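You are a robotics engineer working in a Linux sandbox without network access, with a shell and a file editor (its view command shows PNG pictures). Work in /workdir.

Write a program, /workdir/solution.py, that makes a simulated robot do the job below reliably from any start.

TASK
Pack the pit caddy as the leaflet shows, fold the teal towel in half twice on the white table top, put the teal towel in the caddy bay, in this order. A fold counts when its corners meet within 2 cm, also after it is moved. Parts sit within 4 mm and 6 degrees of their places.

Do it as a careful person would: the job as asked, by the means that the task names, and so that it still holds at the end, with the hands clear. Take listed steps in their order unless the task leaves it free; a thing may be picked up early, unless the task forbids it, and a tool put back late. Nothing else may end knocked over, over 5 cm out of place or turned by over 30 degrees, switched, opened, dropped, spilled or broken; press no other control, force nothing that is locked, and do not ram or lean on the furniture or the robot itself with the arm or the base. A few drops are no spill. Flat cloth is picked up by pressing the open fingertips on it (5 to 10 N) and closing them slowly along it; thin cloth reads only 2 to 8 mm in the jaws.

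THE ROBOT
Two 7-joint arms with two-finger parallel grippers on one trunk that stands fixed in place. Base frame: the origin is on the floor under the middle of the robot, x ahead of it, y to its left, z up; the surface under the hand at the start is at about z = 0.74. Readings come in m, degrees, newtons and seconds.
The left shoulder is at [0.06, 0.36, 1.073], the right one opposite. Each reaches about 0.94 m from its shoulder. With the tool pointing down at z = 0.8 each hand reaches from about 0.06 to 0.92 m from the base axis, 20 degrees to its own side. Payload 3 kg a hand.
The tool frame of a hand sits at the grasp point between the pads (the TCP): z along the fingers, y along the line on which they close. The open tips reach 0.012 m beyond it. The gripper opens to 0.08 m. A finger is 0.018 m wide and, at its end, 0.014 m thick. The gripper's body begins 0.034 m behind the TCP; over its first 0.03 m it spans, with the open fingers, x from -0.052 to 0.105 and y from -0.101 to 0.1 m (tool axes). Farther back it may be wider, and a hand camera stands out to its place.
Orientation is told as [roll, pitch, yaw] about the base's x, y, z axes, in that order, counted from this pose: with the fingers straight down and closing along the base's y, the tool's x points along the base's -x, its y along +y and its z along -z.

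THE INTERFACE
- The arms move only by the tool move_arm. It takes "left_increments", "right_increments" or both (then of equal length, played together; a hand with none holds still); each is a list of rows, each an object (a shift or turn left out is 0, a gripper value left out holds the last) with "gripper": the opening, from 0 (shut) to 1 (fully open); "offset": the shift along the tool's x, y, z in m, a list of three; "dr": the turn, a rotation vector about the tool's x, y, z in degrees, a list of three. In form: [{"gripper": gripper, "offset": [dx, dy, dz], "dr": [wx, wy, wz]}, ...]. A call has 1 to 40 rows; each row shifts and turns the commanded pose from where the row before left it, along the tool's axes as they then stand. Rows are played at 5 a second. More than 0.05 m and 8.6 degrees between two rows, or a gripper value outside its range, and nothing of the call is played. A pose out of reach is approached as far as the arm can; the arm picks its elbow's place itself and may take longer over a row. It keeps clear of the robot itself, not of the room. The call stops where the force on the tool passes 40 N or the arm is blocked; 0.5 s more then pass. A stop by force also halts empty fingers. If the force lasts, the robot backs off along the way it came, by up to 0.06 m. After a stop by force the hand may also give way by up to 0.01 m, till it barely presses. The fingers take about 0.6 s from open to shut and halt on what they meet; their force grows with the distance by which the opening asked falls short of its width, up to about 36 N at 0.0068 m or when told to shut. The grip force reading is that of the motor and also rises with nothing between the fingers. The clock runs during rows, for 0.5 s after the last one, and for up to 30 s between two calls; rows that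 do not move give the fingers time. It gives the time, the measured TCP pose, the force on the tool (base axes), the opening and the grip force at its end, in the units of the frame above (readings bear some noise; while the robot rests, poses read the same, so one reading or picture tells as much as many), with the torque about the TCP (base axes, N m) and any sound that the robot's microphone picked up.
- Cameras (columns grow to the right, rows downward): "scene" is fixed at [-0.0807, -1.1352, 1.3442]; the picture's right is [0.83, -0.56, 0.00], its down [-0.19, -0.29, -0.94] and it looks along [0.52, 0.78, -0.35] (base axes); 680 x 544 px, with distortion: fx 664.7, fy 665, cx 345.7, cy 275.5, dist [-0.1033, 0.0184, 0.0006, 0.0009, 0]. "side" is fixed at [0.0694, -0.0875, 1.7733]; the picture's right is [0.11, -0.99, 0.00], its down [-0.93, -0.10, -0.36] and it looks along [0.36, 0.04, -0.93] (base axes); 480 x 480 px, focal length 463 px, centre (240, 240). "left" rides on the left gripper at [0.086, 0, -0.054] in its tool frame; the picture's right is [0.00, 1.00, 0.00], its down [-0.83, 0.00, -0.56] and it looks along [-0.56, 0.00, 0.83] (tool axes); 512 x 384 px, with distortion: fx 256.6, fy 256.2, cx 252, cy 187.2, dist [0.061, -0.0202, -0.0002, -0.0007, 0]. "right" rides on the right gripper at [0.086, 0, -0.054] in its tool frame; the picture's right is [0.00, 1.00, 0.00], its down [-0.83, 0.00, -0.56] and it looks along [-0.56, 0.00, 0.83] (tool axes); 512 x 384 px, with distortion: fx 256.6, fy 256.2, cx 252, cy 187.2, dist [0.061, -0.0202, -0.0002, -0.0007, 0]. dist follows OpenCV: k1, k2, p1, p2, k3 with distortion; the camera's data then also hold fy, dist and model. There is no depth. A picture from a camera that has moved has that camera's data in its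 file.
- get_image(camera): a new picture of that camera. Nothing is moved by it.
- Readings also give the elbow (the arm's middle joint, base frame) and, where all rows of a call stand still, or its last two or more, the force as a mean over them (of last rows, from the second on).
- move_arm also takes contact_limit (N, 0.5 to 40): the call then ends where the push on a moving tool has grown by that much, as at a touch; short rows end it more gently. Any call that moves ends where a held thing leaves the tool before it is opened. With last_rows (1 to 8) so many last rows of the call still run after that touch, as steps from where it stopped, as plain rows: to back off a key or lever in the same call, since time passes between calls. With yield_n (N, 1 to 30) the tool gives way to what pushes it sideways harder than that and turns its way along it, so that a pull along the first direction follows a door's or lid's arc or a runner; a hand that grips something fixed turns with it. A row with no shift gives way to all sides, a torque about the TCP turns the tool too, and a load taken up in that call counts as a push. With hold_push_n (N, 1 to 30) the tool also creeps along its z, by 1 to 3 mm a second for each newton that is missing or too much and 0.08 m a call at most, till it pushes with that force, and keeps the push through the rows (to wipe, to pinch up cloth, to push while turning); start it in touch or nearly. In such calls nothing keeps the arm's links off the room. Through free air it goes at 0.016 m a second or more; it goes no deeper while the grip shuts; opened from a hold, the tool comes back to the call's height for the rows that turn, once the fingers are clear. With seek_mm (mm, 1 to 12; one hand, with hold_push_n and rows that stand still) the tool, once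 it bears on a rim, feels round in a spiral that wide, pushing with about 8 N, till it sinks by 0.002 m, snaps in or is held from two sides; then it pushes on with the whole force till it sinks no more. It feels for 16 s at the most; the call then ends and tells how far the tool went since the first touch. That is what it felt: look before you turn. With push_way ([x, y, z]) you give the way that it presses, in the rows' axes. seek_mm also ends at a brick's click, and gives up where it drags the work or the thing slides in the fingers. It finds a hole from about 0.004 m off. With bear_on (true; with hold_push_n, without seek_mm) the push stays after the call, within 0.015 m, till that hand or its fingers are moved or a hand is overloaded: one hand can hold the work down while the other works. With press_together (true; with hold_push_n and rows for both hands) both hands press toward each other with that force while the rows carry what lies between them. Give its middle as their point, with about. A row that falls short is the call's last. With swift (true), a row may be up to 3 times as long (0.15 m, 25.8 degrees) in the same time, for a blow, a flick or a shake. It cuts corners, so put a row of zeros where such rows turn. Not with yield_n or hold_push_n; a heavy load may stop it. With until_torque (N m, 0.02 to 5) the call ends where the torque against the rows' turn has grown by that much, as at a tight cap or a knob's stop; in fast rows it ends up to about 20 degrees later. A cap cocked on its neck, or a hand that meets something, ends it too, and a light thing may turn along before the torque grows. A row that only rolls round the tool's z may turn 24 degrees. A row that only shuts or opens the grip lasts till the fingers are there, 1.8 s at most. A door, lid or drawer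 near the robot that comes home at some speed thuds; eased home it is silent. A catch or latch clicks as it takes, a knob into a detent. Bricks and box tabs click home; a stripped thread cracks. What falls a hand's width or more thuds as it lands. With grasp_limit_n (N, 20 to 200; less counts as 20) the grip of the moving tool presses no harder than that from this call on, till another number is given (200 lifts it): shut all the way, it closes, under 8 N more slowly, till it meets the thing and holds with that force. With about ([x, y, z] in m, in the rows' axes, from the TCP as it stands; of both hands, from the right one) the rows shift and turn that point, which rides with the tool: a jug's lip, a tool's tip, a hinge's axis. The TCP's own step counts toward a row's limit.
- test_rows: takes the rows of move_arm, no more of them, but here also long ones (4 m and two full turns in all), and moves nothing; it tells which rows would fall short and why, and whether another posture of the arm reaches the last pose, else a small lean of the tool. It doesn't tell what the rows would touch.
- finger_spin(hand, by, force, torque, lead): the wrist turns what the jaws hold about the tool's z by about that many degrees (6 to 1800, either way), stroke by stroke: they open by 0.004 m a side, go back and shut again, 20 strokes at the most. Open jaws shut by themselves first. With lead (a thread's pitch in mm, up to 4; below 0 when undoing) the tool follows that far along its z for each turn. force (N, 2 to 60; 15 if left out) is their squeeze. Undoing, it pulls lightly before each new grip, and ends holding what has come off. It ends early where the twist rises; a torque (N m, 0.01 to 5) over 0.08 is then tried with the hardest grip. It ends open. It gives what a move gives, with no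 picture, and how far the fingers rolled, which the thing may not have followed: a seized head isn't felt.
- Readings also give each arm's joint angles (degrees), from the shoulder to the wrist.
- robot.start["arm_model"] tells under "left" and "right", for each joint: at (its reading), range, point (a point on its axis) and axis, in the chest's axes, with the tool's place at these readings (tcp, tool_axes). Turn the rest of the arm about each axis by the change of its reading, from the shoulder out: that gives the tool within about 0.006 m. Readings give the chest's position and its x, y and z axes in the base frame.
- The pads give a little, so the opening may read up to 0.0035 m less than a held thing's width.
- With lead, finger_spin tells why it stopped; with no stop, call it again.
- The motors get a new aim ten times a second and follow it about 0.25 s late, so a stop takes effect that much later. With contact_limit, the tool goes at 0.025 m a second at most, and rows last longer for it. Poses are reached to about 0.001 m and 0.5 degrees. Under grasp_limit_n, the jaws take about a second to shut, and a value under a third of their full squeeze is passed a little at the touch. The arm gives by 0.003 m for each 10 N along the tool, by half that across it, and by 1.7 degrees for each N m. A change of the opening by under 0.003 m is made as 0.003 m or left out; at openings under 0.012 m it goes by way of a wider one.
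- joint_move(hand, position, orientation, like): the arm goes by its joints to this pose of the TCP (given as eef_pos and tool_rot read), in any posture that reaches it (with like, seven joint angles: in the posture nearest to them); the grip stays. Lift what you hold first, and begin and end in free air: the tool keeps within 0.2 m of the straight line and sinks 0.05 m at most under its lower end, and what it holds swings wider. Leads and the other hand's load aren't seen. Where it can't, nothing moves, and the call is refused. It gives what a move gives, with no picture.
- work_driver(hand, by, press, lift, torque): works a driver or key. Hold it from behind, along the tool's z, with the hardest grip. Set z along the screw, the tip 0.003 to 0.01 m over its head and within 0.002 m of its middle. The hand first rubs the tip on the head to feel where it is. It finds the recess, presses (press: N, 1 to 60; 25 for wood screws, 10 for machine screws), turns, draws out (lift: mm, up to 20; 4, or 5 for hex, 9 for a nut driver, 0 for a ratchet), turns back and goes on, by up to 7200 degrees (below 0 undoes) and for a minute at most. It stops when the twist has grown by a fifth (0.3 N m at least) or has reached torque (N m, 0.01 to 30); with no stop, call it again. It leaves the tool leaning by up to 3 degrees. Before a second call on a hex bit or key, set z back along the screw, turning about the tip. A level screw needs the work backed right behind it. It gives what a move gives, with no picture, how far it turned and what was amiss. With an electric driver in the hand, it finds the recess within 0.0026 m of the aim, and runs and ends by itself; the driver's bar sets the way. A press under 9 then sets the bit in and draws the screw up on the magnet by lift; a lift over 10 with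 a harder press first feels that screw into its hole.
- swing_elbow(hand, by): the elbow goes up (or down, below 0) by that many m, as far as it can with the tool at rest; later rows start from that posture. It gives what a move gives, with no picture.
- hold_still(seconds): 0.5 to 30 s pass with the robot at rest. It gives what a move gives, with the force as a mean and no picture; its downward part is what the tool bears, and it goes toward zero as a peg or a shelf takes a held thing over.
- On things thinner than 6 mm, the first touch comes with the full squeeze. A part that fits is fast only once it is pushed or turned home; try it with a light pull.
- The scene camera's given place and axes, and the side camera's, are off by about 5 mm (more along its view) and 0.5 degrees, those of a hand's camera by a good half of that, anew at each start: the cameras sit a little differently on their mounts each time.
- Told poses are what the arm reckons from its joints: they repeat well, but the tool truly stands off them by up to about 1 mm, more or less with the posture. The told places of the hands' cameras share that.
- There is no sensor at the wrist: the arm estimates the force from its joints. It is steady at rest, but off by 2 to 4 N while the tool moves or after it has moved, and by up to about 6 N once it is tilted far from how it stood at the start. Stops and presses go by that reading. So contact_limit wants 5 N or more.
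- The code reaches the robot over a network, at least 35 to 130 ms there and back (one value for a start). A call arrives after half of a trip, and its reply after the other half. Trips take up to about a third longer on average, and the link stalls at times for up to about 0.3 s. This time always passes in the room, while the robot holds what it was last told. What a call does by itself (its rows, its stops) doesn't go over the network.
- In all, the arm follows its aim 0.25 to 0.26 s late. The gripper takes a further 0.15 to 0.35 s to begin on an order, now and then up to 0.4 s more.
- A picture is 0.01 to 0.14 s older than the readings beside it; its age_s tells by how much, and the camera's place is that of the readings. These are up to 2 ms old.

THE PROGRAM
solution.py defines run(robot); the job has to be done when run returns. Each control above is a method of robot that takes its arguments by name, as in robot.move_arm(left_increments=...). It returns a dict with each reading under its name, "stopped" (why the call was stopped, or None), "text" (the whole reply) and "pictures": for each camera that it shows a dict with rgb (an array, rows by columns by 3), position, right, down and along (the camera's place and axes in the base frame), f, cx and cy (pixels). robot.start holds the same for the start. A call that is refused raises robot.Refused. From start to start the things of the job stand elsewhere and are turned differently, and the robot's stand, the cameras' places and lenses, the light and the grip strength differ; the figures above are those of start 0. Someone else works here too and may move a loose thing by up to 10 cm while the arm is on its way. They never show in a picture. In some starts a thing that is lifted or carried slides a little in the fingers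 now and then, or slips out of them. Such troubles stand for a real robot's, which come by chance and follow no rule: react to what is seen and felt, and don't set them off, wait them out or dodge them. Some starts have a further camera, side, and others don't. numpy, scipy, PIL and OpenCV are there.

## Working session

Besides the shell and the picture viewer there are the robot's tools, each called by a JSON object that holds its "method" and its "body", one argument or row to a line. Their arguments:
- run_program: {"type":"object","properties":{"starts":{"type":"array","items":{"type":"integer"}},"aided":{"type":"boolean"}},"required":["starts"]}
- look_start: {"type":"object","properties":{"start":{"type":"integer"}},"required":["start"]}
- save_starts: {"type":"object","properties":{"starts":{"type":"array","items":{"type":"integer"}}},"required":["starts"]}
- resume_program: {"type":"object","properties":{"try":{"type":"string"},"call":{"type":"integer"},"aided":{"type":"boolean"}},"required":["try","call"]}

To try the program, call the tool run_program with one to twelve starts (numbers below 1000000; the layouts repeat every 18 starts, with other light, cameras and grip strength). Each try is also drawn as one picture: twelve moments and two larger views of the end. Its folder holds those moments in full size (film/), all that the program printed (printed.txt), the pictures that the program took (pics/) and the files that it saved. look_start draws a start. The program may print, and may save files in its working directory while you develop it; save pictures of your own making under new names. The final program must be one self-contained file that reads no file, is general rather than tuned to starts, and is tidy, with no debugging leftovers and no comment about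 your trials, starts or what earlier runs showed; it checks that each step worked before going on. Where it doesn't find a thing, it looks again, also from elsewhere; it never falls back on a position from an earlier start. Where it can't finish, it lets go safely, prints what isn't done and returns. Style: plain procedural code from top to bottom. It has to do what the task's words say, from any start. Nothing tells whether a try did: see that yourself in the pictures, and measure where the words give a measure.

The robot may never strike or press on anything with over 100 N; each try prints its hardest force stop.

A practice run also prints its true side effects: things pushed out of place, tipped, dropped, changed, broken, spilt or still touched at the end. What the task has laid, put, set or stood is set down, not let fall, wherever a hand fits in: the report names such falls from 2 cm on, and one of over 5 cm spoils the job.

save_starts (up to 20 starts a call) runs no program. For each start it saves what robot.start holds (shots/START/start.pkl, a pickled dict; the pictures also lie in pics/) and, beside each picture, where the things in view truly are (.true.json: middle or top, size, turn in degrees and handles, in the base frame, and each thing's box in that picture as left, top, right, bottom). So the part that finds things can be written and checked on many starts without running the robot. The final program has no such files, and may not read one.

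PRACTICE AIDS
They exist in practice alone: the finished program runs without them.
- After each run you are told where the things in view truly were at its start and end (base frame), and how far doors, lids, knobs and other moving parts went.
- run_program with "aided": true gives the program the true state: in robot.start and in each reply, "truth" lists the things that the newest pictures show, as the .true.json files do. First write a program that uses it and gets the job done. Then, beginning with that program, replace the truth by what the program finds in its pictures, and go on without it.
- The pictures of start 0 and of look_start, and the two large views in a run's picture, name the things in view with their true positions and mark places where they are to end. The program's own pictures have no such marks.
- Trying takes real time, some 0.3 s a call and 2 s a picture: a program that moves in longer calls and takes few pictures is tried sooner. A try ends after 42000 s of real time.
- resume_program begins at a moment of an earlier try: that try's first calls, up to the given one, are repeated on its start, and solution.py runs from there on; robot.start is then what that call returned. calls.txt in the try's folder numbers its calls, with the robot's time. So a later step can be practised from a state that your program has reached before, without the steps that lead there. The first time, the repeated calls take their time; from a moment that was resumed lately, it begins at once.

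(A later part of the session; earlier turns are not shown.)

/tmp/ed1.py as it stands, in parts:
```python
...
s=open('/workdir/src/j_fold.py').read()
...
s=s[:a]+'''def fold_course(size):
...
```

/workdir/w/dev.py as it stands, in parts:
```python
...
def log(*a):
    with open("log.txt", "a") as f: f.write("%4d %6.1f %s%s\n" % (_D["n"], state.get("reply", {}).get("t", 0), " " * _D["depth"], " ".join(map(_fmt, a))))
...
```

{"method": "run_program", "body": {
  "starts": [38,39,40,41,42,43,44,45,46,47,48,49],
  "aided": true
}}

```text
start 38: the program ran to its end; ended at 2357 s after 1343 calls; force stops 0; side effects: pressed on wallx+ with the arm or base; picture: runs/096_start38/film.png
truly, at the start (base frame, m): white dish wheel middle [0.253, -0.037, 0.752], turned -6.0 degrees; white dish wheel middle [0.348, 0.006, 0.752], turned -29.0 degrees; white dish wheel middle [0.458, 0.005, 0.752], turned -83.0 degrees; white dish wheel middle [0.624, -0.045, 0.752], turned -88.0 degrees; red oil bottle middle [0.318, -0.191, 0.784], turned 82.0 degrees; yellow oil bottle middle [0.515, -0.079, 0.784], turned -96.0 degrees; green oil bottle middle [0.353, -0.1, 0.784], turned -170.0 degrees; purple oil bottle middle [0.503, -0.134, 0.784], turned -153.0 degrees; short race pack middle [0.44, -0.071, 0.788], turned -86.0 degrees; short race pack middle [0.593, -0.112, 0.788], turned -96.0 degrees; teal towel middle [0.676, -0.183, 0.762], its own corners [[0.64, -0.148, 0.741], [0.561, -0.23, 0.743], [0.774, -0.243, 0.741], [0.74, -0.05, 0.741]], 28% lying open; white table top top [0.55, -0.2, 0.74], turned -90.0 degrees; caddy bay top [0.358, 0.23, 0.744], turned -90.0 degrees; leaflet middle [0.717, 0.21, 0.873], turned -89.0 degrees; pit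 caddy middle [0.41, 0.23, 0.799], turned -90.0 degrees; yellow club t-shirt middle [0.425, -0.558, 0.776], its own corners (two of the hem, then the upper outer ends) [[0.346, -0.557, 0.742], [0.418, -0.547, 0.742], [0.472, -0.65, 0.741], [0.37, -0.475, 0.741]], the middle of its top edge [0.506, -0.57, 0.745], 19% lying open
truly, at the end (base frame, m): white dish wheel middle [0.505, 0.32, 0.781], turned 65.0 degrees; white dish wheel middle [0.505, 0.32, 0.806], turned 141.0 degrees; white dish wheel middle [0.505, 0.32, 0.756], turned 127.0 degrees; white dish wheel middle [0.504, 0.32, 0.831], turned -127.0 degrees; red oil bottle middle [0.479, 0.26, 0.788], turned 23.0 degrees; yellow oil bottle middle [0.531, 0.26, 0.788], turned -94.0 degrees; green oil bottle middle [0.479, 0.13, 0.788], turned -137.0 degrees; purple oil bottle middle [0.531, 0.13, 0.788], turned -180.0 degrees; short race pack middle [0.506, 0.174, 0.792], turned -90.0 degrees; short race pack middle [0.506, 0.216, 0.792], turned -90.0 degrees; teal towel middle [0.333, -0.134, 0.751], its own corners [[0.315, 0.081, 0.747], [0.338, -0.096, 0.741], [0.359, -0.337, 0.741], [0.294, -0.21, 0.741]], 43% lying open; white table top top [0.55, -0.2, 0.74], turned -90.0 degrees; caddy bay top [0.359, 0.231, 0.744], turned -90.0 degrees; yellow club t-shirt middle [0.425, -0.558, 0.776], its own corners (two of the hem, then the upper outer ends) [[0.346, -0.557, 0.742], [0.418, -0.547, 0.742], [0.472, -0.65, 0.741], [0.37, -0.475, 0.741]], the middle of its top edge [0.506, -0.57, 0.745], 19% lying open; pit caddy middle [0.411, 0.231, 0.799], turned -90.0 degrees; leaflet middle [0.717, 0.21, 0.873], turned -89.0 degrees
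Not done: the towel could not be folded neatly
calls 1343 looks 232 filled 10

start 39: the program ran to its end; ended at 1947 s after 1093 calls; force stops 0; side effects: none; picture: runs/096_start39/film.png
truly, at the start (base frame, m): white dish wheel middle [0.324, 0.259, 0.752], turned 71.0 degrees; white dish wheel middle [0.341, 0.036, 0.752], turned -105.0 degrees; white dish wheel middle [0.495, 0.265, 0.752], turned -89.0 degrees; white dish wheel middle [0.536, 0.076, 0.752], turned 88.0 degrees; red oil bottle middle [0.393, 0.187, 0.784], turned -41.0 degrees; yellow oil bottle middle [0.658, 0.223, 0.784], turned -70.0 degrees; green oil bottle middle [0.428, 0.277, 0.784], turned 68.0 degrees; purple oil bottle middle [0.583, 0.223, 0.784], turned -142.0 degrees; short race pack middle [0.647, 0.335, 0.788], turned -14.0 degrees; short race pack middle [0.46, 0.141, 0.788], turned -29.0 degrees; teal towel middle [0.721, 0.013, 0.76], its own corners [[0.698, 0.044, 0.741], [0.654, -0.048, 0.741], [0.838, -0.044, 0.741], [0.827, 0.133, 0.741]], 29% lying open; white table top top [0.6, 0.05, 0.74], turned -90.0 degrees; caddy bay top [0.408, 0.48, 0.744], turned -90.0 degrees; pit caddy middle [0.46, 0.48, 0.799], turned -90.0 degrees; yellow club t-shirt middle [0.475, -0.308, 0.776], its own corners (two of the hem, then the upper outer ends) [[0.396, -0.308, 0.742], [0.467, -0.297, 0.742], [0.522, -0.4, 0.741], [0.42, -0.225, 0.741]], the middle of its top edge [0.556, -0.32, 0.745], 19% lying open
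truly, at the end (base frame, m): white dish wheel middle [0.554, 0.572, 0.831], turned 102.0 degrees; white dish wheel middle [0.555, 0.572, 0.781], turned -135.0 degrees; white dish wheel middle [0.554, 0.572, 0.806], turned -118.0 degrees; white dish wheel middle [0.555, 0.572, 0.756], turned -1.0 degrees; red oil bottle middle [0.529, 0.512, 0.788], turned 20.0 degrees; yellow oil bottle middle [0.581, 0.513, 0.788], turned -130.0 degrees; green oil bottle middle [0.53, 0.382, 0.788], turned 99.0 degrees; purple oil bottle middle [0.582, 0.383, 0.788], turned -171.0 degrees; short race pack middle [0.556, 0.468, 0.792], turned -90.0 degrees; short race pack middle [0.556, 0.426, 0.792], turned -89.0 degrees; teal towel middle [0.57, 0.098, 0.747], its own corners [[0.736, 0.036, 0.755], [0.641, -0.065, 0.759], [0.339, 0.158, 0.741], [0.544, 0.277, 0.746]], 65% lying open; white table top top [0.6, 0.05, 0.74], turned -90.0 degrees; caddy bay top [0.409, 0.483, 0.744], turned -89.0 degrees; folded yellow club t-shirt middle [0.455, -0.585, 0.771], turned -89.0 degrees; folded yellow club t-shirt middle [0.465, -0.581, 0.75], turned -91.0 degrees; pit caddy middle [0.461, 0.483, 0.799], turned -89.0 degrees
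Not done: the towel could not be folded neatly
calls 1093 looks 157 filled 10

start 40: the program ran to its end; ended at 1939 s after 1150 calls; force stops 1, the hardest at 48 N; side effects: none; picture: runs/096_start40/film.png
truly, at the start (base frame, m): white dish wheel middle [0.347, -0.02, 0.752], turned -97.0 degrees; white dish wheel middle [0.487, -0.239, 0.752], turned 129.0 degrees; white dish wheel middle [0.332, -0.153, 0.752], turned -160.0 degrees; white dish wheel middle [0.64, -0.014, 0.752], turned -97.0 degrees; red oil bottle middle [0.31, -0.278, 0.784], turned -51.0 degrees; yellow oil bottle middle [0.508, -0.072, 0.784], turned -110.0 degrees; green oil bottle middle [0.584, -0.165, 0.784], turned 45.0 degrees; purple oil bottle middle [0.422, -0.038, 0.784], turned -125.0 degrees; short race pack middle [0.51, -0.151, 0.788], turned -51.0 degrees; short race pack middle [0.611, -0.101, 0.788], turned -67.0 degrees; teal towel middle [0.688, -0.259, 0.761], its own corners [[0.653, -0.229, 0.745], [0.602, -0.322, 0.741], [0.797, -0.298, 0.741], [0.754, -0.135, 0.741]], 24% lying open; white table top top [0.6, -0.25, 0.74], turned -90.0 degrees; caddy bay top [0.408, 0.18, 0.744], turned -90.0 degrees; pit caddy middle [0.46, 0.18, 0.799], turned -90.0 degrees; yellow club t-shirt middle [0.475, -0.608, 0.776], its own corners (two of the hem, then the upper outer ends) [[0.396, -0.607, 0.742], [0.468, -0.597, 0.742], [0.522, -0.7, 0.741], [0.42, -0.525, 0.741]], the middle of its top edge [0.556, -0.62, 0.745], 19% lying open; leaflet middle [0.795, 0.109, 0.873], turned -87.0 degrees
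truly, at the end (base frame, m): white dish wheel middle [0.554, 0.268, 0.756], turned -45.0 degrees; white dish wheel middle [0.554, 0.269, 0.806], turned -71.0 degrees; white dish wheel middle [0.555, 0.269, 0.781], turned 151.0 degrees; white dish wheel middle [0.554, 0.269, 0.831], turned -172.0 degrees; red oil bottle middle [0.528, 0.209, 0.788], turned -109.0 degrees; yellow oil bottle middle [0.58, 0.209, 0.788], turned -169.0 degrees; green oil bottle middle [0.528, 0.079, 0.788], turned 75.0 degrees; purple oil bottle middle [0.58, 0.079, 0.788], turned -154.0 degrees; short race pack middle [0.554, 0.123, 0.792], turned -90.0 degrees; short race pack middle [0.554, 0.165, 0.792], turned -90.0 degrees; teal towel middle [0.367, -0.209, 0.744], its own corners [[0.333, 0.002, 0.741], [0.487, -0.151, 0.741], [0.35, -0.42, 0.741], [0.498, -0.286, 0.749]], 58% lying open; white table top top [0.6, -0.25, 0.74], turned -90.0 degrees; caddy bay top [0.408, 0.181, 0.744], turned -90.0 degrees; yellow club t-shirt middle [0.475, -0.608, 0.776], its own corners (two of the hem, then the upper outer ends) [[0.396, -0.607, 0.742], [0.468, -0.597, 0.742], [0.522, -0.7, 0.741], [0.42, -0.525, 0.741]], the middle of its top edge [0.556, -0.62, 0.745], 19% lying open; pit caddy middle [0.46, 0.181, 0.799], turned -90.0 degrees
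Not done: the towel could not be folded neatly
calls 1150 looks 177 filled 10

start 41: the program ran to its end; ended at 1934 s after 1093 calls; force stops 1, the hardest at 50 N; side effects: none; picture: runs/096_start41/film.png
truly, at the start (base frame, m): white dish wheel middle [0.367, -0.01, 0.752], turned 130.0 degrees; white dish wheel middle [0.511, -0.106, 0.752], turned 11.0 degrees; white dish wheel middle [0.484, -0.005, 0.752], turned -86.0 degrees; white dish wheel middle [0.61, -0.01, 0.752], turned -99.0 degrees; red oil bottle middle [0.33, -0.081, 0.784], turned -6.0 degrees; yellow oil bottle middle [0.411, -0.24, 0.784], turned -91.0 degrees; green oil bottle middle [0.385, -0.092, 0.784], turned 16.0 degrees; purple oil bottle middle [0.41, -0.149, 0.784], turned -67.0 degrees; short race pack middle [0.598, -0.155, 0.788], turned -149.0 degrees; short race pack middle [0.639, -0.087, 0.788], turned -100.0 degrees; teal towel middle [0.742, -0.288, 0.76], its own corners [[0.724, -0.264, 0.749], [0.644, -0.312, 0.741], [0.836, -0.367, 0.741], [0.815, -0.204, 0.742]], 23% lying open; white table top top [0.6, -0.25, 0.74], turned -90.0 degrees; caddy bay top [0.408, 0.18, 0.744], turned -90.0 degrees; leaflet middle [0.805, 0.114, 0.873], turned -91.0 degrees; pit caddy middle [0.46, 0.18, 0.799], turned -90.0 degrees; yellow club t-shirt middle [0.475, -0.608, 0.776], its own corners (two of the hem, then the upper outer ends) [[0.396, -0.607, 0.742], [0.468, -0.597, 0.742], [0.522, -0.7, 0.741], [0.42, -0.525, 0.741]], the middle of its top edge [0.556, -0.62, 0.745], 19% lying open
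truly, at the end (base frame, m): white dish wheel middle [0.553, 0.268, 0.806], turned 130.0 degrees; white dish wheel middle [0.554, 0.269, 0.781], turned 2.0 degrees; white dish wheel middle [0.554, 0.268, 0.756], turned -76.0 degrees; white dish wheel middle [0.553, 0.269, 0.831], turned -69.0 degrees; red oil bottle middle [0.528, 0.209, 0.788], turned -76.0 degrees; yellow oil bottle middle [0.58, 0.209, 0.788], turned -151.0 degrees; green oil bottle middle [0.528, 0.079, 0.788], turned 44.0 degrees; purple oil bottle middle [0.58, 0.079, 0.788], turned -97.0 degrees; short race pack middle [0.555, 0.123, 0.792], turned 90.0 degrees; short race pack middle [0.554, 0.165, 0.792], turned -90.0 degrees; teal towel middle [0.386, -0.218, 0.751], its own corners [[0.479, -0.404, 0.744], [0.403, -0.271, 0.742], [0.381, 0.001, 0.741], [0.405, -0.122, 0.755]], 39% lying open; white table top top [0.6, -0.25, 0.74], turned -90.0 degrees; caddy bay top [0.408, 0.18, 0.744], turned -90.0 degrees; yellow club t-shirt middle [0.475, -0.608, 0.776], its own corners (two of the hem, then the upper outer ends) [[0.396, -0.607, 0.742], [0.468, -0.597, 0.742], [0.522, -0.7, 0.741], [0.42, -0.525, 0.741]], the middle of its top edge [0.556, -0.62, 0.745], 19% lying open; pit caddy middle [0.46, 0.18, 0.799], turned -90.0 degrees
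Not done: the towel could not be folded neatly
calls 1093 looks 161 filled 10

start 42: the program ran to its end; ended at 2096 s after 1206 calls; force stops 0; side effects: none; picture: runs/096_start42/film.png
truly, at the start (base frame, m): white dish wheel middle [0.278, 0.251, 0.752], turned -173.0 degrees; white dish wheel middle [0.381, 0.017, 0.752], turned -110.0 degrees; white dish wheel middle [0.485, 0.247, 0.752], turned -66.0 degrees; white dish wheel middle [0.587, 0.241, 0.752], turned 130.0 degrees; red oil bottle middle [0.556, 0.166, 0.784], turned -55.0 degrees; yellow oil bottle middle [0.313, 0.175, 0.784], turned -91.0 degrees; green oil bottle middle [0.271, 0.078, 0.784], turned -43.0 degrees; purple oil bottle middle [0.408, 0.255, 0.784], turned 175.0 degrees; short race pack middle [0.418, 0.138, 0.788], turned 116.0 degrees; short race pack middle [0.495, 0.117, 0.788], turned 79.0 degrees; teal towel middle [0.688, 0.024, 0.763], its own corners [[0.676, 0.066, 0.75], [0.6, -0.009, 0.741], [0.793, -0.041, 0.741], [0.768, 0.109, 0.749]], 22% lying open; white table top top [0.55, 0.0, 0.74], turned -90.0 degrees; caddy bay top [0.358, 0.43, 0.744], turned -90.0 degrees; pit caddy middle [0.41, 0.43, 0.799], turned -90.0 degrees; leaflet middle [0.759, 0.371, 0.873], turned -88.0 degrees
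truly, at the end (base frame, m): white dish wheel middle [0.503, 0.52, 0.831], turned 132.0 degrees; white dish wheel middle [0.503, 0.52, 0.756], turned -179.0 degrees; white dish wheel middle [0.503, 0.52, 0.781], turned -65.0 degrees; white dish wheel middle [0.503, 0.52, 0.806], turned 129.0 degrees; red oil bottle middle [0.477, 0.46, 0.788], turned 6.0 degrees; yellow oil bottle middle [0.53, 0.46, 0.788], turned -151.0 degrees; green oil bottle middle [0.478, 0.329, 0.788], turned -73.0 degrees; purple oil bottle middle [0.53, 0.33, 0.788], turned 142.0 degrees; short race pack middle [0.504, 0.417, 0.792], turned 90.0 degrees; short race pack middle [0.504, 0.374, 0.792], turned 90.0 degrees; teal towel middle [0.475, 0.001, 0.744], its own corners [[0.595, 0.178, 0.752], [0.37, 0.183, 0.76], [0.345, -0.191, 0.741], [0.599, -0.163, 0.741]], 86% lying open; white table top top [0.55, 0.0, 0.74], turned -90.0 degrees; caddy bay top [0.357, 0.431, 0.744], turned -90.0 degrees; folded yellow club t-shirt middle [0.405, -0.635, 0.771], turned -89.0 degrees; pit caddy middle [0.409, 0.431, 0.799], turned -90.0 degrees; yellow club t-shirt middle [0.425, -0.358, 0.776], its own corners (two of the hem, then the upper outer ends) [[0.346, -0.357, 0.742], [0.418, -0.347, 0.742], [0.472, -0.45, 0.741], [0.37, -0.275, 0.741]], the middle of its top edge [0.507, -0.37, 0.745], 19% lying open
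Not done: the towel could not be folded neatly
calls 1206 looks 192 filled 10

start 43: the program ran to its end; ended at 2468 s after 1333 calls; force stops 0; side effects: none; picture: runs/096_start43/film.png
truly, at the start (base frame, m): white dish wheel middle [0.388, -0.04, 0.752], turned -7.0 degrees; white dish wheel middle [0.509, 0.066, 0.752], turned -89.0 degrees; white dish wheel middle [0.515, 0.143, 0.752], turned -90.0 degrees; white dish wheel middle [0.645, 0.116, 0.752], turned -108.0 degrees; red oil bottle middle [0.329, 0.058, 0.784], turned -132.0 degrees; yellow oil bottle middle [0.411, 0.067, 0.784], turned -82.0 degrees; green oil bottle middle [0.318, -0.052, 0.784], turned 125.0 degrees; purple oil bottle middle [0.359, 0.16, 0.784], turned 107.0 degrees; short race pack middle [0.537, -0.004, 0.788], turned -1.0 degrees; short race pack middle [0.632, 0.034, 0.788], turned -63.0 degrees; teal towel middle [0.69, -0.136, 0.759], its own corners [[0.665, -0.106, 0.741], [0.63, -0.191, 0.741], [0.811, -0.176, 0.741], [0.748, 0.0, 0.741]], 27% lying open; white table top top [0.6, -0.1, 0.74], turned -90.0 degrees; caddy bay top [0.408, 0.33, 0.744], turned -90.0 degrees; pit caddy middle [0.46, 0.33, 0.799], turned -90.0 degrees; leaflet middle [0.798, 0.327, 0.873], turned -89.0 degrees
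truly, at the end (base frame, m): white dish wheel middle [0.553, 0.419, 0.781], turned -7.0 degrees; white dish wheel middle [0.552, 0.419, 0.831], turned 91.0 degrees; white dish wheel middle [0.552, 0.419, 0.806], turned 124.0 degrees; white dish wheel middle [0.552, 0.418, 0.756], turned 12.0 degrees; red oil bottle middle [0.527, 0.359, 0.788], turned 158.0 degrees; yellow oil bottle middle [0.579, 0.359, 0.788], turned -141.0 degrees; green oil bottle middle [0.528, 0.228, 0.788], turned 154.0 degrees; purple oil bottle middle [0.579, 0.229, 0.788], turned 76.0 degrees; short race pack middle [0.553, 0.273, 0.792], turned -89.0 degrees; short race pack middle [0.552, 0.315, 0.792], turned -89.0 degrees; teal towel middle [0.61, 0.043, 0.755], its own corners [[0.605, 0.09, 0.741], [0.564, 0.039, 0.747], [0.776, -0.062, 0.769], [0.552, -0.069, 0.752]], 31% lying open; white table top top [0.6, -0.1, 0.74], turned -90.0 degrees; caddy bay top [0.407, 0.33, 0.744], turned -90.0 degrees; yellow club t-shirt middle [0.475, -0.458, 0.776], its own corners (two of the hem, then the upper outer ends) [[0.396, -0.457, 0.742], [0.468, -0.447, 0.742], [0.522, -0.55, 0.741], [0.42, -0.375, 0.741]], the middle of its top edge [0.556, -0.47, 0.745], 19% lying open; pit caddy middle [0.459, 0.33, 0.799], turned -90.0 degrees; folded yellow club t-shirt middle [0.455, -0.735, 0.771], turned -89.0 degrees
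Not done: the towel could not be folded neatly
calls 1333 looks 242 filled 10

start 44: the program ran to its end; ended at 2076 s after 1180 calls; force stops 1, the hardest at 40 N; side effects: none; picture: runs/096_start44/film.png
truly, at the start (base frame, m): white dish wheel middle [0.461, 0.114, 0.752], turned 160.0 degrees; white dish wheel middle [0.39, 0.24, 0.752], turned -103.0 degrees; white dish wheel middle [0.491, 0.24, 0.752], turned -93.0 degrees; white dish wheel middle [0.574, 0.243, 0.752], turned -80.0 degrees; red oil bottle middle [0.275, 0.071, 0.784], turned 70.0 degrees; yellow oil bottle middle [0.546, 0.173, 0.784], turned 116.0 degrees; green oil bottle middle [0.47, 0.038, 0.784], turned -141.0 degrees; purple oil bottle middle [0.388, 0.044, 0.784], turned -88.0 degrees; short race pack middle [0.538, 0.063, 0.788], turned 98.0 degrees; short race pack middle [0.593, 0.123, 0.788], turned -83.0 degrees; teal towel middle [0.65, -0.032, 0.761], its own corners [[0.611, 0.019, 0.749], [0.575, -0.091, 0.741], [0.779, -0.059, 0.741], [0.736, 0.092, 0.741]], 27% lying open; white table top top [0.55, 0.0, 0.74], turned -90.0 degrees; caddy bay top [0.358, 0.43, 0.744], turned -90.0 degrees; pit caddy middle [0.41, 0.43, 0.799], turned -90.0 degrees; leaflet middle [0.754, 0.418, 0.873], turned -91.0 degrees; yellow club t-shirt middle [0.425, -0.358, 0.776], its own corners (two of the hem, then the upper outer ends) [[0.346, -0.358, 0.742], [0.417, -0.347, 0.742], [0.472, -0.45, 0.741], [0.37, -0.275, 0.741]], the middle of its top edge [0.506, -0.37, 0.745], 19% lying open
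truly, at the end (base frame, m): white dish wheel middle [0.502, 0.518, 0.831], turned -152.0 degrees; white dish wheel middle [0.502, 0.518, 0.756], turned -103.0 degrees; white dish wheel middle [0.502, 0.518, 0.806], turned -73.0 degrees; white dish wheel middle [0.501, 0.518, 0.781], turned -29.0 degrees; red oil bottle middle [0.476, 0.458, 0.788], turned 135.0 degrees; yellow oil bottle middle [0.528, 0.458, 0.788], turned 56.0 degrees; green oil bottle middle [0.477, 0.328, 0.788], turned -115.0 degrees; purple oil bottle middle [0.528, 0.328, 0.788], turned -118.0 degrees; short race pack middle [0.502, 0.372, 0.792], turned 90.0 degrees; short race pack middle [0.502, 0.414, 0.792], turned -90.0 degrees; teal towel middle [0.49, -0.013, 0.742], its own corners [[0.615, 0.184, 0.744], [0.363, 0.168, 0.752], [0.352, -0.21, 0.741], [0.616, -0.206, 0.755]], 98% lying open; white table top top [0.55, 0.0, 0.74], turned -90.0 degrees; caddy bay top [0.356, 0.429, 0.744], turned -90.0 degrees; folded yellow club t-shirt middle [0.405, -0.635, 0.771], turned -89.0 degrees; pit caddy middle [0.408, 0.43, 0.799], turned -90.0 degrees; yellow club t-shirt middle [0.424, -0.358, 0.776], its own corners (two of the hem, then the upper outer ends) [[0.346, -0.358, 0.742], [0.417, -0.347, 0.742], [0.472, -0.45, 0.741], [0.37, -0.275, 0.741]], the middle of its top edge [0.506, -0.37, 0.745], 19% lying open
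Not done: the towel could not be folded neatly
calls 1180 looks 181 filled 10

start 45: the program ran to its end; ended at 1711 s after 995 calls; force stops 0; side effects: none; picture: runs/096_start45/film.png
truly, at the start (base frame, m): white dish wheel middle [0.271, 0.147, 0.752], turned -86.0 degrees; white dish wheel middle [0.394, 0.13, 0.752], turned -109.0 degrees; white dish wheel middle [0.595, 0.062, 0.752], turned -1.0 degrees; white dish wheel middle [0.485, 0.068, 0.752], turned -14.0 degrees; red oil bottle middle [0.324, 0.05, 0.784], turned 107.0 degrees; yellow oil bottle middle [0.343, -0.082, 0.784], turned -135.0 degrees; green oil bottle middle [0.599, 0.227, 0.784], turned -31.0 degrees; purple oil bottle middle [0.398, 0.052, 0.784], turned -70.0 degrees; short race pack middle [0.519, -0.044, 0.788], turned -52.0 degrees; short race pack middle [0.424, -0.026, 0.788], turned -128.0 degrees; teal towel middle [0.687, -0.143, 0.761], its own corners [[0.659, -0.113, 0.741], [0.605, -0.196, 0.743], [0.79, -0.18, 0.741], [0.752, -0.027, 0.754]], 25% lying open; white table top top [0.55, -0.1, 0.74], turned -90.0 degrees; caddy bay top [0.358, 0.33, 0.744], turned -90.0 degrees; leaflet middle [0.736, 0.327, 0.873], turned -90.0 degrees; pit caddy middle [0.41, 0.33, 0.799], turned -90.0 degrees; yellow club t-shirt middle [0.425, -0.458, 0.776], its own corners (two of the hem, then the upper outer ends) [[0.346, -0.458, 0.742], [0.417, -0.447, 0.742], [0.472, -0.55, 0.741], [0.37, -0.375, 0.741]], the middle of its top edge [0.506, -0.47, 0.745], 19% lying open
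truly, at the end (base frame, m): white dish wheel middle [0.503, 0.418, 0.831], turned -82.0 degrees; white dish wheel middle [0.503, 0.419, 0.806], turned -108.0 degrees; white dish wheel middle [0.503, 0.419, 0.781], turned 165.0 degrees; white dish wheel middle [0.503, 0.418, 0.756], turned -143.0 degrees; red oil bottle middle [0.477, 0.359, 0.788], turned 167.0 degrees; yellow oil bottle middle [0.529, 0.359, 0.788], turned 172.0 degrees; green oil bottle middle [0.478, 0.229, 0.788], turned 0.0 degrees; purple oil bottle middle [0.529, 0.229, 0.788], turned -100.0 degrees; short race pack middle [0.503, 0.273, 0.792], turned -90.0 degrees; short race pack middle [0.503, 0.315, 0.792], turned -90.0 degrees; teal towel middle [0.356, 0.332, 0.748], its own corners [[0.416, 0.232, 0.75], [0.413, 0.237, 0.751], [0.415, 0.236, 0.745], [0.409, 0.233, 0.746]], 26% lying open; white table top top [0.55, -0.1, 0.74], turned -90.0 degrees; caddy bay top [0.357, 0.331, 0.744], turned -90.0 degrees; yellow club t-shirt middle [0.425, -0.458, 0.776], its own corners (two of the hem, then the upper outer ends) [[0.346, -0.458, 0.742], [0.417, -0.447, 0.742], [0.472, -0.55, 0.741], [0.37, -0.375, 0.741]], the middle of its top edge [0.506, -0.47, 0.745], 19% lying open; pit caddy middle [0.409, 0.331, 0.799], turned -90.0 degrees; folded yellow club t-shirt middle [0.405, -0.735, 0.771], turned -89.0 degrees
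Not done: the towel could not be folded neatly
calls 995 looks 178 filled 10

start 46: the program ran to its end; ended at 1925 s after 1096 calls; force stops 1, the hardest at 48 N; side effects: none; picture: runs/096_start46/film.png
truly, at the start (base frame, m): white dish wheel middle [0.326, 0.119, 0.752], turned -103.0 degrees; white dish wheel middle [0.442, -0.139, 0.752], turned 2.0 degrees; white dish wheel middle [0.556, -0.058, 0.752], turned -5.0 degrees; white dish wheel middle [0.638, 0.138, 0.752], turned -66.0 degrees; red oil bottle middle [0.482, -0.015, 0.784], turned 64.0 degrees; yellow oil bottle middle [0.456, 0.07, 0.784], turned 68.0 degrees; green oil bottle middle [0.485, 0.152, 0.784], turned -163.0 degrees; purple oil bottle middle [0.597, 0.039, 0.784], turned -42.0 degrees; short race pack middle [0.547, 0.119, 0.788], turned 170.0 degrees; short race pack middle [0.672, 0.048, 0.788], turned -74.0 degrees; teal towel middle [0.718, -0.098, 0.758], its own corners [[0.684, -0.073, 0.745], [0.609, -0.164, 0.741], [0.84, -0.164, 0.741], [0.76, -0.012, 0.743]], 29% lying open; white table top top [0.6, -0.1, 0.74], turned -90.0 degrees; caddy bay top [0.408, 0.33, 0.744], turned -90.0 degrees; leaflet middle [0.794, 0.349, 0.873], turned -90.0 degrees; pit caddy middle [0.46, 0.33, 0.799], turned -90.0 degrees; yellow club t-shirt middle [0.475, -0.458, 0.776], its own corners (two of the hem, then the upper outer ends) [[0.396, -0.457, 0.742], [0.468, -0.447, 0.742], [0.522, -0.55, 0.741], [0.42, -0.375, 0.741]], the middle of its top edge [0.556, -0.47, 0.745], 19% lying open
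truly, at the end (base frame, m): white dish wheel middle [0.552, 0.419, 0.781], turned 83.0 degrees; white dish wheel middle [0.552, 0.419, 0.831], turned -30.0 degrees; white dish wheel middle [0.552, 0.419, 0.806], turned 60.0 degrees; red oil bottle middle [0.527, 0.359, 0.788], turned -3.0 degrees; yellow oil bottle middle [0.579, 0.36, 0.788], turned 12.0 degrees; green oil bottle middle [0.527, 0.229, 0.788], turned -133.0 degrees; purple oil bottle middle [0.579, 0.23, 0.788], turned -71.0 degrees; short race pack middle [0.552, 0.315, 0.792], turned 90.0 degrees; short race pack middle [0.553, 0.274, 0.792], turned -90.0 degrees; teal towel middle [0.528, -0.035, 0.744], its own corners [[0.392, -0.232, 0.741], [0.633, -0.228, 0.741], [0.657, 0.154, 0.741], [0.417, 0.127, 0.741]], 88% lying open; white table top top [0.6, -0.1, 0.74], turned -90.0 degrees; caddy bay top [0.407, 0.33, 0.744], turned -90.0 degrees; yellow club t-shirt middle [0.475, -0.458, 0.776], its own corners (two of the hem, then the upper outer ends) [[0.396, -0.457, 0.742], [0.468, -0.447, 0.742], [0.522, -0.55, 0.741], [0.42, -0.375, 0.741]], the middle of its top edge [0.556, -0.47, 0.745], 19% lying open; pit caddy middle [0.459, 0.331, 0.799], turned -90.0 degrees; folded yellow club t-shirt middle [0.455, -0.735, 0.771], turned -89.0 degrees; folded yellow club t-shirt middle [0.465, -0.73, 0.75], turned -91.0 degrees
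Not done: the towel could not be folded neatly
calls 1096 looks 174 filled 10

start 47: the program ran to its end; ended at 720 s after 447 calls; force stops 0; side effects: none; picture: runs/096_start47/film.png
truly, at the start (base frame, m): white dish wheel middle [0.384, 0.012, 0.752], turned 94.0 degrees; white dish wheel middle [0.437, 0.091, 0.752], turned -93.0 degrees; white dish wheel middle [0.514, 0.1, 0.752], turned -94.0 degrees; white dish wheel middle [0.604, 0.095, 0.752], turned -81.0 degrees; red oil bottle middle [0.31, 0.01, 0.784], turned -149.0 degrees; yellow oil bottle middle [0.504, -0.112, 0.784], turned 153.0 degrees; green oil bottle middle [0.474, 0.025, 0.784], turned -157.0 degrees; purple oil bottle middle [0.457, -0.034, 0.784], turned 149.0 degrees; short race pack middle [0.428, -0.099, 0.788], turned 48.0 degrees; short race pack middle [0.661, 0.0, 0.788], turned 100.0 degrees; teal towel middle [0.662, -0.182, 0.76], its own corners [[0.639, -0.18, 0.743], [0.604, -0.268, 0.741], [0.761, -0.153, 0.741], [0.641, -0.078, 0.741]], 23% lying open; white table top top [0.6, -0.15, 0.74], turned -90.0 degrees; caddy bay top [0.408, 0.28, 0.744], turned -90.0 degrees; pit caddy middle [0.46, 0.28, 0.799], turned -90.0 degrees; leaflet middle [0.795, 0.245, 0.873], turned -89.0 degrees; yellow club t-shirt middle [0.475, -0.508, 0.776], its own corners (two of the hem, then the upper outer ends) [[0.396, -0.508, 0.742], [0.467, -0.497, 0.742], [0.522, -0.6, 0.741], [0.42, -0.425, 0.741]], the middle of its top edge [0.556, -0.52, 0.745], 19% lying open
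truly, at the end (base frame, m): white dish wheel middle [0.554, 0.367, 0.806], turned -54.0 degrees; white dish wheel middle [0.554, 0.367, 0.756], turned 16.0 degrees; white dish wheel middle [0.554, 0.367, 0.781], turned 136.0 degrees; white dish wheel middle [0.554, 0.367, 0.831], turned 119.0 degrees; red oil bottle middle [0.31, 0.01, 0.784], turned -149.0 degrees; yellow oil bottle middle [0.504, -0.112, 0.784], turned 153.0 degrees; green oil bottle middle [0.474, 0.025, 0.784], turned -157.0 degrees; purple oil bottle middle [0.457, -0.034, 0.784], turned 149.0 degrees; short race pack middle [0.387, -0.139, 0.752], turned -133.0 degrees; short race pack middle [0.668, 0.119, 0.763], turned 96.0 degrees; teal towel middle [0.662, -0.182, 0.76], its own corners [[0.639, -0.18, 0.743], [0.604, -0.268, 0.741], [0.761, -0.153, 0.741], [0.641, -0.078, 0.741]], 23% lying open; white table top top [0.6, -0.15, 0.74], turned -90.0 degrees; caddy bay top [0.408, 0.279, 0.744], turned -90.0 degrees; yellow club t-shirt middle [0.475, -0.508, 0.776], its own corners (two of the hem, then the upper outer ends) [[0.396, -0.508, 0.742], [0.467, -0.497, 0.742], [0.522, -0.6, 0.741], [0.42, -0.425, 0.741]], the middle of its top edge [0.556, -0.52, 0.745], 19% lying open; pit caddy middle [0.46, 0.279, 0.799], turned -90.0 degrees; folded yellow club t-shirt middle [0.455, -0.785, 0.771], turned -89.0 degrees
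Not done: a blue pack could not be packed
calls 447 looks 103 filled 4

start 48: the program ran to its end; ended at 2079 s after 1225 calls; force stops 0; side effects: none; picture: runs/096_start48/film.png
truly, at the start (base frame, m): white dish wheel middle [0.276, 0.047, 0.752], turned 35.0 degrees; white dish wheel middle [0.362, -0.075, 0.752], turned 121.0 degrees; white dish wheel middle [0.446, 0.041, 0.752], turned -4.0 degrees; white dish wheel middle [0.55, 0.048, 0.752], turned -94.0 degrees; red oil bottle middle [0.302, -0.156, 0.784], turned 13.0 degrees; yellow oil bottle middle [0.452, -0.126, 0.784], turned 164.0 degrees; green oil bottle middle [0.625, 0.068, 0.784], turned -124.0 degrees; purple oil bottle middle [0.571, -0.076, 0.784], turned 77.0 degrees; short race pack middle [0.372, 0.017, 0.788], turned -133.0 degrees; short race pack middle [0.546, -0.022, 0.788], turned -104.0 degrees; teal towel middle [0.707, -0.195, 0.759], its own corners [[0.666, -0.142, 0.741], [0.6, -0.239, 0.741], [0.827, -0.268, 0.741], [0.763, -0.109, 0.741]], 26% lying open; white table top top [0.55, -0.2, 0.74], turned -90.0 degrees; caddy bay top [0.358, 0.23, 0.744], turned -90.0 degrees; leaflet middle [0.767, 0.206, 0.873], turned -90.0 degrees; pit caddy middle [0.41, 0.23, 0.799], turned -90.0 degrees; yellow club t-shirt middle [0.425, -0.558, 0.776], its own corners (two of the hem, then the upper outer ends) [[0.346, -0.557, 0.742], [0.418, -0.547, 0.742], [0.472, -0.65, 0.741], [0.37, -0.475, 0.741]], the middle of its top edge [0.506, -0.57, 0.745], 19% lying open
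truly, at the end (base frame, m): white dish wheel middle [0.504, 0.319, 0.756], turned 66.0 degrees; white dish wheel middle [0.504, 0.319, 0.831], turned -119.0 degrees; white dish wheel middle [0.504, 0.319, 0.781], turned 66.0 degrees; white dish wheel middle [0.504, 0.318, 0.806], turned 36.0 degrees; red oil bottle middle [0.478, 0.259, 0.788], turned -41.0 degrees; yellow oil bottle middle [0.53, 0.259, 0.788], turned 107.0 degrees; green oil bottle middle [0.478, 0.129, 0.788], turned -97.0 degrees; purple oil bottle middle [0.53, 0.129, 0.788], turned 47.0 degrees; short race pack middle [0.504, 0.215, 0.792], turned -89.0 degrees; short race pack middle [0.504, 0.173, 0.792], turned -90.0 degrees; teal towel middle [0.511, -0.213, 0.744], its own corners [[0.531, -0.444, 0.741], [0.735, -0.284, 0.744], [0.492, 0.023, 0.747], [0.302, -0.143, 0.756]], 92% lying open; white table top top [0.55, -0.2, 0.74], turned -90.0 degrees; caddy bay top [0.358, 0.231, 0.744], turned -90.0 degrees; yellow club t-shirt middle [0.425, -0.558, 0.776], its own corners (two of the hem, then the upper outer ends) [[0.346, -0.557, 0.742], [0.418, -0.547, 0.742], [0.472, -0.65, 0.741], [0.37, -0.475, 0.741]], the middle of its top edge [0.506, -0.57, 0.745], 19% lying open; pit caddy middle [0.41, 0.231, 0.799], turned -90.0 degrees; folded yellow club t-shirt middle [0.405, -0.835, 0.771], turned -89.0 degrees
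Not done: the towel could not be folded neatly
calls 1225 looks 196 filled 10

start 49: the program ran to its end; ended at 1927 s after 1122 calls; force stops 0; side effects: none; picture: runs/096_start49/film.png
truly, at the start (base frame, m): white dish wheel middle [0.347, 0.102, 0.752], turned 83.0 degrees; white dish wheel middle [0.499, -0.07, 0.752], turned -137.0 degrees; white dish wheel middle [0.452, 0.082, 0.752], turned -88.0 degrees; white dish wheel middle [0.701, 0.001, 0.752], turned -88.0 degrees; red oil bottle middle [0.273, 0.106, 0.784], turned -170.0 degrees; yellow oil bottle middle [0.319, -0.052, 0.784], turned -67.0 degrees; green oil bottle middle [0.444, 0.013, 0.784], turned 94.0 degrees; purple oil bottle middle [0.574, -0.142, 0.784], turned 41.0 degrees; short race pack middle [0.381, 0.034, 0.788], turned 73.0 degrees; short race pack middle [0.581, 0.016, 0.788], turned -76.0 degrees; teal towel middle [0.726, -0.171, 0.758], its own corners [[0.7, -0.144, 0.741], [0.669, -0.226, 0.741], [0.841, -0.203, 0.741], [0.796, -0.043, 0.741]], 25% lying open; white table top top [0.6, -0.15, 0.74], turned -90.0 degrees; caddy bay top [0.408, 0.28, 0.744], turned -90.0 degrees; pit caddy middle [0.46, 0.28, 0.799], turned -90.0 degrees; leaflet middle [0.786, 0.27, 0.873], turned -94.0 degrees; yellow club t-shirt middle [0.475, -0.508, 0.776], its own corners (two of the hem, then the upper outer ends) [[0.396, -0.507, 0.742], [0.468, -0.497, 0.742], [0.522, -0.6, 0.741], [0.42, -0.425, 0.741]], the middle of its top edge [0.556, -0.52, 0.745], 19% lying open
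truly, at the end (base frame, m): white dish wheel middle [0.551, 0.37, 0.781], turned 134.0 degrees; white dish wheel middle [0.551, 0.37, 0.756], turned -88.0 degrees; white dish wheel middle [0.551, 0.369, 0.806], turned 172.0 degrees; white dish wheel middle [0.551, 0.369, 0.831], turned 2.0 degrees; red oil bottle middle [0.525, 0.309, 0.788], turned 121.0 degrees; yellow oil bottle middle [0.577, 0.31, 0.788], turned -127.0 degrees; green oil bottle middle [0.527, 0.18, 0.788], turned 124.0 degrees; purple oil bottle middle [0.578, 0.18, 0.788], turned 12.0 degrees; short race pack middle [0.552, 0.265, 0.792], turned 90.0 degrees; short race pack middle [0.553, 0.223, 0.792], turned -90.0 degrees; teal towel middle [0.642, -0.05, 0.748], its own corners [[0.729, -0.092, 0.757], [0.729, -0.064, 0.746], [0.507, -0.136, 0.744], [0.747, -0.119, 0.761]], 35% lying open; white table top top [0.6, -0.15, 0.74], turned -90.0 degrees; caddy bay top [0.406, 0.28, 0.744], turned -90.0 degrees; yellow club t-shirt middle [0.475, -0.508, 0.776], its own corners (two of the hem, then the upper outer ends) [[0.396, -0.507, 0.742], [0.468, -0.497, 0.742], [0.522, -0.6, 0.741], [0.42, -0.425, 0.741]], the middle of its top edge [0.556, -0.52, 0.745], 19% lying open; pit caddy middle [0.458, 0.281, 0.799], turned -90.0 degrees; folded yellow club t-shirt middle [0.455, -0.785, 0.771], turned -89.0 degrees
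Not done: the towel could not be folded neatly
calls 1122 looks 168 filled 10
```

```bash
cd /workdir; cat > w/seq.py <<'EOF'
import sys,re,glob,numpy as np
def arr(s): return np.array([float(x) for x in re.findall(r'-?\d+\.?\d*(?:e-?\d+)?',s)])
for d in sorted(sum((glob.glob('/workdir/runs/%s*'%a) for a in sys.argv[1:]),[])):
    out=[];tc=None;last=None
    for l in open(d+'/log.txt'):
        w=l.split()
        if len(w)<3: continue
        if w[2]=='TRUE':
            tc=arr(l[l.index('['):l.index(']')]).reshape(4,3)
            if last=='F':
                out[-1]+='(%d,%d)'%tuple(1000*np.linalg.norm(tc[[0,2]]-tc[[1,3]],axis=1)); last=None
        elif w[2]=='HANG':
            m=re.search(r'\[\[(.*?)\], ([\d.]+)',l); n=len(m[1].split(',')) if m[1] else 0
            if out and out[-1]=='l': out[-1]='%d'%(100*float(m[2])) if n==2 else 'one' if n else 'lost'
        elif w[2]=='>' and w[3]=='lift_towel': out.append('l')
        elif w[2]=='>' and w[3]=='fold_along': out.append('F'); last='F'
        elif w[2]=='fold_along' and 'False' in l: out[-1]='f!'; last=None
        elif w[2]=='VARIANT': out.append('X'+w[3])
        elif w[2]=='fold_across' and 'False' in l: out[-1]='x!'
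        elif w[2]=='RIDGE': out[-1]+='%s[%s]'%(w[3][0],','.join('%.1f'%(1000*x) for x in arr(w[5])[::1 if w[3]=='left' else -1]))
        elif w[2]=='>' and w[3]=='give_up': out.append('giveup')
        elif w[2]=='GAP': out.append('%s%s'%(w[3][0].upper(),w[4]))
        elif w[2]=='draw_packet' and 'False' in l: out.append('d!')
        elif w[2]=='STOWED': out.append('|')
    print(d[-11:],' '.join(out))
EOF
python3 w/seq.py 096
```

```text
096_start38 28 29 35 F(6,12) X2l[4.1,4.1] T21 T20 B13 | one 32 17 44 31 26 29 25 one 45 21 one 9 one one one one one one
096_start39 one 19 37 F(8,8) X2r[2.7,4.2] giveup 10 32 one one 33 30 22 33 f! 35 f! 36 F(7,14) X2l[3.3,4.5] giveup 18 one 18 39 19 45 13
096_start40 one 23 32 F(5,16) X0l[3.7,4.0] giveup 9 25 31 F(19,31) l 36 36 33 F(17,14) X2l[3.2,3.8] T25 T21 B9 | one one 34 44 35 40 45 24 45
096_start41 one one 35 F(8,4) X0l[3.9,3.9] giveup 23 one 44 39 21 24 25 f! 25 f! one 45 36 43 34 45 21 one one one one
096_start42 one one 39 42 33 f! 39 F giveup(261,225) 35 23 F(11,4) 38 one 32 36 36 f! 23 F(8,11) X1l[4.4,3.6] T85 | one 39 24 34 21 34
096_start43 18 15 38 F(29,5) X2l[4.1,4.8] T18 T17 B17 | l one 12 19 one 21 25 35 F(35,53) 35 F(32,8) X1l[3.7,3.7] T81 | 11 18 31 32 F(25,12) X1l[3.7,5.1] T43 | 23
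096_start44 one 24 24 40 16 35 35 F(6,18) x! 37 38 35 F(19,5) X1l[4.5,10.4] T125 | 15 36 39 36 45 one one 18 28 31 37
096_start45 one 42 35 F(9,8) X1l[4.0,4.0] T24 T24 B12 | one 41 14 37 F(22,27) 36 35 36 F(9,11) X2r[4.2,4.8] T14 T15 B8 | l l l l l l l l l
096_start46 one 20 23 35 F(11,9) X2r[3.5,4.2] T13 T13 B73 | one 36 28 15 35 f! 24 F giveup(271,256) F(7,9) X2r[4.2,4.5] giveup one one 18 36 28 26 32 36 36
096_start47 
096_start48 one one 34 23 36 F(5,21) X1l[3.9,4.6] T26 T21 B15 | one 45 44 22 33 24 one 31 45 21 33 29 38 F(4,15) 37 F(5,37) 34
096_start49 one 22 30 20 29 36 33 33 30 l l 42 17 23 44 34 45 34 35 F(22,16) X1l[4.8,3.2] T53 | 16 l l
```

```bash
cd /workdir; ls -l --time-style=full-iso solution.py w/seq.py runs/096_start*/log.txt runs/096_start38/film.png runs/096_start38/s01_see.png | awk '{print $6,$7,$9}'; nproc; df -h /workdir | tail -1; du -sh runs; grep -h "cpu" runs/096_start40/log.txt | awk '{n[$3]++; c=$NF; sub("cpu","",c); s[$3]+=c} END{for(k in n) print k,n[k],s[k]}'
```

```text
1970-01-01 00:00:00.000000000 runs/096_start38/film.png
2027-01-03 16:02:25.880910895 runs/096_start38/log.txt
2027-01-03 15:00:40.097069210 runs/096_start38/s01_see.png
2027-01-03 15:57:04.799775610 runs/096_start39/log.txt
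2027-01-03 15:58:39.848947233 runs/096_start40/log.txt
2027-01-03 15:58:31.812920894 runs/096_start41/log.txt
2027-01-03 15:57:42.565897789 runs/096_start42/log.txt
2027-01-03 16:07:00.792899150 runs/096_start43/log.txt
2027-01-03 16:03:57.220906993 runs/096_start44/log.txt
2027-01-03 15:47:48.800948364 runs/096_start45/log.txt
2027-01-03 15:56:47.981572277 runs/096_start46/log.txt
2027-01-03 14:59:15.706702503 runs/096_start47/log.txt
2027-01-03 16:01:01.959186689 runs/096_start48/log.txt
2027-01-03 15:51:46.524938209 runs/096_start49/log.txt
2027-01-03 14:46:16.781106091 solution.py
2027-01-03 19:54:13.548316745 w/seq.py
2
/dev/vda        252G  7.8G   74G  10% /
6.1G	runs
survey 9 13.4
fill_seat 12 25.5
```

```bash
cd /workdir; for s in 39 40 41 46; do echo == $s; grep -n -B7 "> give_up" runs/096_start$s/log.txt | grep -v -E "move None|TRUE" | cut -c1-330 | sed 's/\[ *[-0-9. ]\{60,\}\]//' ; done | head -70
```

```text
== 39
401- 502  753.3  edge_near view502r [0.4301 0.0425] [-0.9378 -0.3473] -> [0.4292 0.0422] 
402- 502  753.3  > take_ridge  right [0.4292 0.0422] [-0.9378 -0.3473]
405- 506  762.3   nip  {right:[  0.4307   0.0427   0.7539   0.     -15.      20.3219]} -> True {left:0.045,right:0.0027} 
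406- 510  772.9  take_ridge -> True 
407- 511  772.9  RIDGE right True {left:0.0042,right:0.0027}  {left:[   0.542     0.0834    0.9755   -0.2     -18.     -159.8   ],right:[ 0.4304  0.0427  0.984  -0.1    -9.7    20.3   ]}
408: 511  772.9  > give_up 
--
672- 863 1483.1   nip  {left:[   0.6382    0.0713    0.7539    0.      -15.     -170.2384]} -> True {left:0.0033,right:0.045} 
673- 866 1487.1   SWING mind_elbow right [0.3401, -0.32, 1.237] [0.335, -0.3139, 1.242] [  -5.   50.   49.  117. -118.   46.  117.] [  -3.   48.   47.  117. -117.   45.  118.]
674- 868 1490.4   TEXT right hand out of reach, approached as far as the arm can: row 12 (row 12: the arm would meet the other arm; short by 0.009 m and 1.0 degrees)
675- 869 1493.3   SWING mind_elbow right [0.2759, -0.3609, 1.318] [0.2179, -0.304, 1.353] [-21.  34.  70. 118. -62.  48.  74.] [ -1.  19.  45. 121. -42.  36.  64.]
676- 869 1494.7  take_ridge -> False 
677- 870 1494.7  RIDGE left False {left:0.0033,right:0.0045}  {left:[   0.6389    0.0712    0.9841    0.2     -10.1    -169.9   ],right:[  0.5211   0.0515   0.9665   0.1    -19.3      9.7   ]}
678: 870 1494.7  > give_up 
== 40
403- 498  715.4  > take_ridge  left [ 0.5738 -0.1725] [0.4925 0.8703]
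406- 502  727.7   nip  {left:[   0.573    -0.1739    0.7539    0.      -15.     -119.508 ]} -> True {left:0.0037,right:0.045} 
407- 506  737.0  take_ridge -> True 
408- 507  737.0  RIDGE left True {left:0.0037,right:0.004}  {left:[   0.5731   -0.1725    0.9744   -0.3     -10.3    -119.7   ],right:[  0.5186  -0.2707   0.9717   0.3    -16.3     60.3   ]}
409- 507  737.0  reach_lay -> None [0.5   0.866] [   0.57   -0.17    0.97   -0.16  -10.21 -119.64] [  0.52  -0.27   0.97   0.09 -16.17  60.48] 
410: 507  737.0  > give_up 
== 41
426- 489  684.3  > take_ridge  left [ 0.578  -0.1707] [0.5058 0.8627]
429- 493  698.0   nip  {left:[   0.5772   -0.1721    0.7539    0.      -15.     -120.3823]} -> True {left:0.0039,right:0.045} 
430- 497  707.7  take_ridge -> True 
431- 498  707.7  RIDGE left True {left:0.0039,right:0.0039}  {left:[   0.5772   -0.1735    0.9749   -0.       -9.9    -120.5   ],right:[  0.521   -0.2685   0.972    0.     -16.1     59.7   ]}
432- 498  707.7  reach_lay -> None [0.5   0.866] [   0.58   -0.17    0.97    0.01   -9.98 -120.46] [  0.52  -0.27   0.97   0.04 -15.99  59.5 ] 
433: 498  707.7  > give_up 
== 46
626- 797 1316.8  edge_near view797l [ 0.7367 -0.0901] [0.981  0.1939] -> [ 0.7304 -0.0914] 
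627- 797 1316.8  edge_near view797l [0.681 0.037] [-0.1939  0.981 ] -> [0.6816 0.0341] 
628- 798 1316.8  edge_near view798r [ 0.3643 -0.1637] [-0.981  -0.1939] -> [ 0.3653 -0.1635] 
629- 798 1316.8  edge_near view798r [ 0.3675 -0.025 ] [-0.1939  0.981 ] -> [ 0.3679 -0.0274] 
630- 800 1319.8   STOP stopped in row 1 (left hand): touch; the commanded pose now lies on the row's line, as far along as the tool got [] [l, [ 0.7264 -0.0941  0.7651], [0.3 1.7 2.6], 0.0451] [r, [ 0.3827 -0.1617  0.7596], [ 1.9  1.7 -1.6], 0.0451]
631- 801 1321.7   STOP stopped in row 4 (right hand): the force on the tool passed its limit at 48 N (the readings are from after the stop); the commanded pose is now the measured one [] [l, [ 0.7263 -0.0936  0.7654], [ 0.8 -0.4  2.2], 0.0381, [ 0.01 -0.19 -0.05], [  -0.4   12.1 -168.9]] [r, [ 0.3847 -0.1602  0.7558], [-2.6  1.5
632- 804 1331.0  nip  {left:[   0.7252   -0.0945    0.7536    0.       12.     -168.8178],right:[  0.3829  -0.1618   0.7539   0.     -15.      11.1822]} -> False {left:0.0003,right:0} 
633: 804 1331.0  > give_up 
--
663- 839 1389.9  > take_ridge  right [ 0.6821 -0.1067] [ 0.986  -0.1669]
666- 843 1402.0   nip  {right:[  0.6805  -0.1064   0.7539   0.     -15.     170.3909]} -> True {left:0.0451,right:0.0042} 
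667- 847 1408.1   TEXT left hand out of reach, approached as far as the arm can: row 10 (row 10: the arm would meet the other arm; short by 0.015 m and 2.0 degrees)
668- 847 1412.4  take_ridge -> False 
669- 848 1412.4  RIDGE right False {left:0.0045,right:0.0042}  {left:[  0.5661  -0.0866   0.9312  -0.1    -23.7     -9.4   ],right:[  0.6803  -0.1055   0.9613   0.1     -7.9    170.6   ]}
670: 848 1412.4  > give_up 
```

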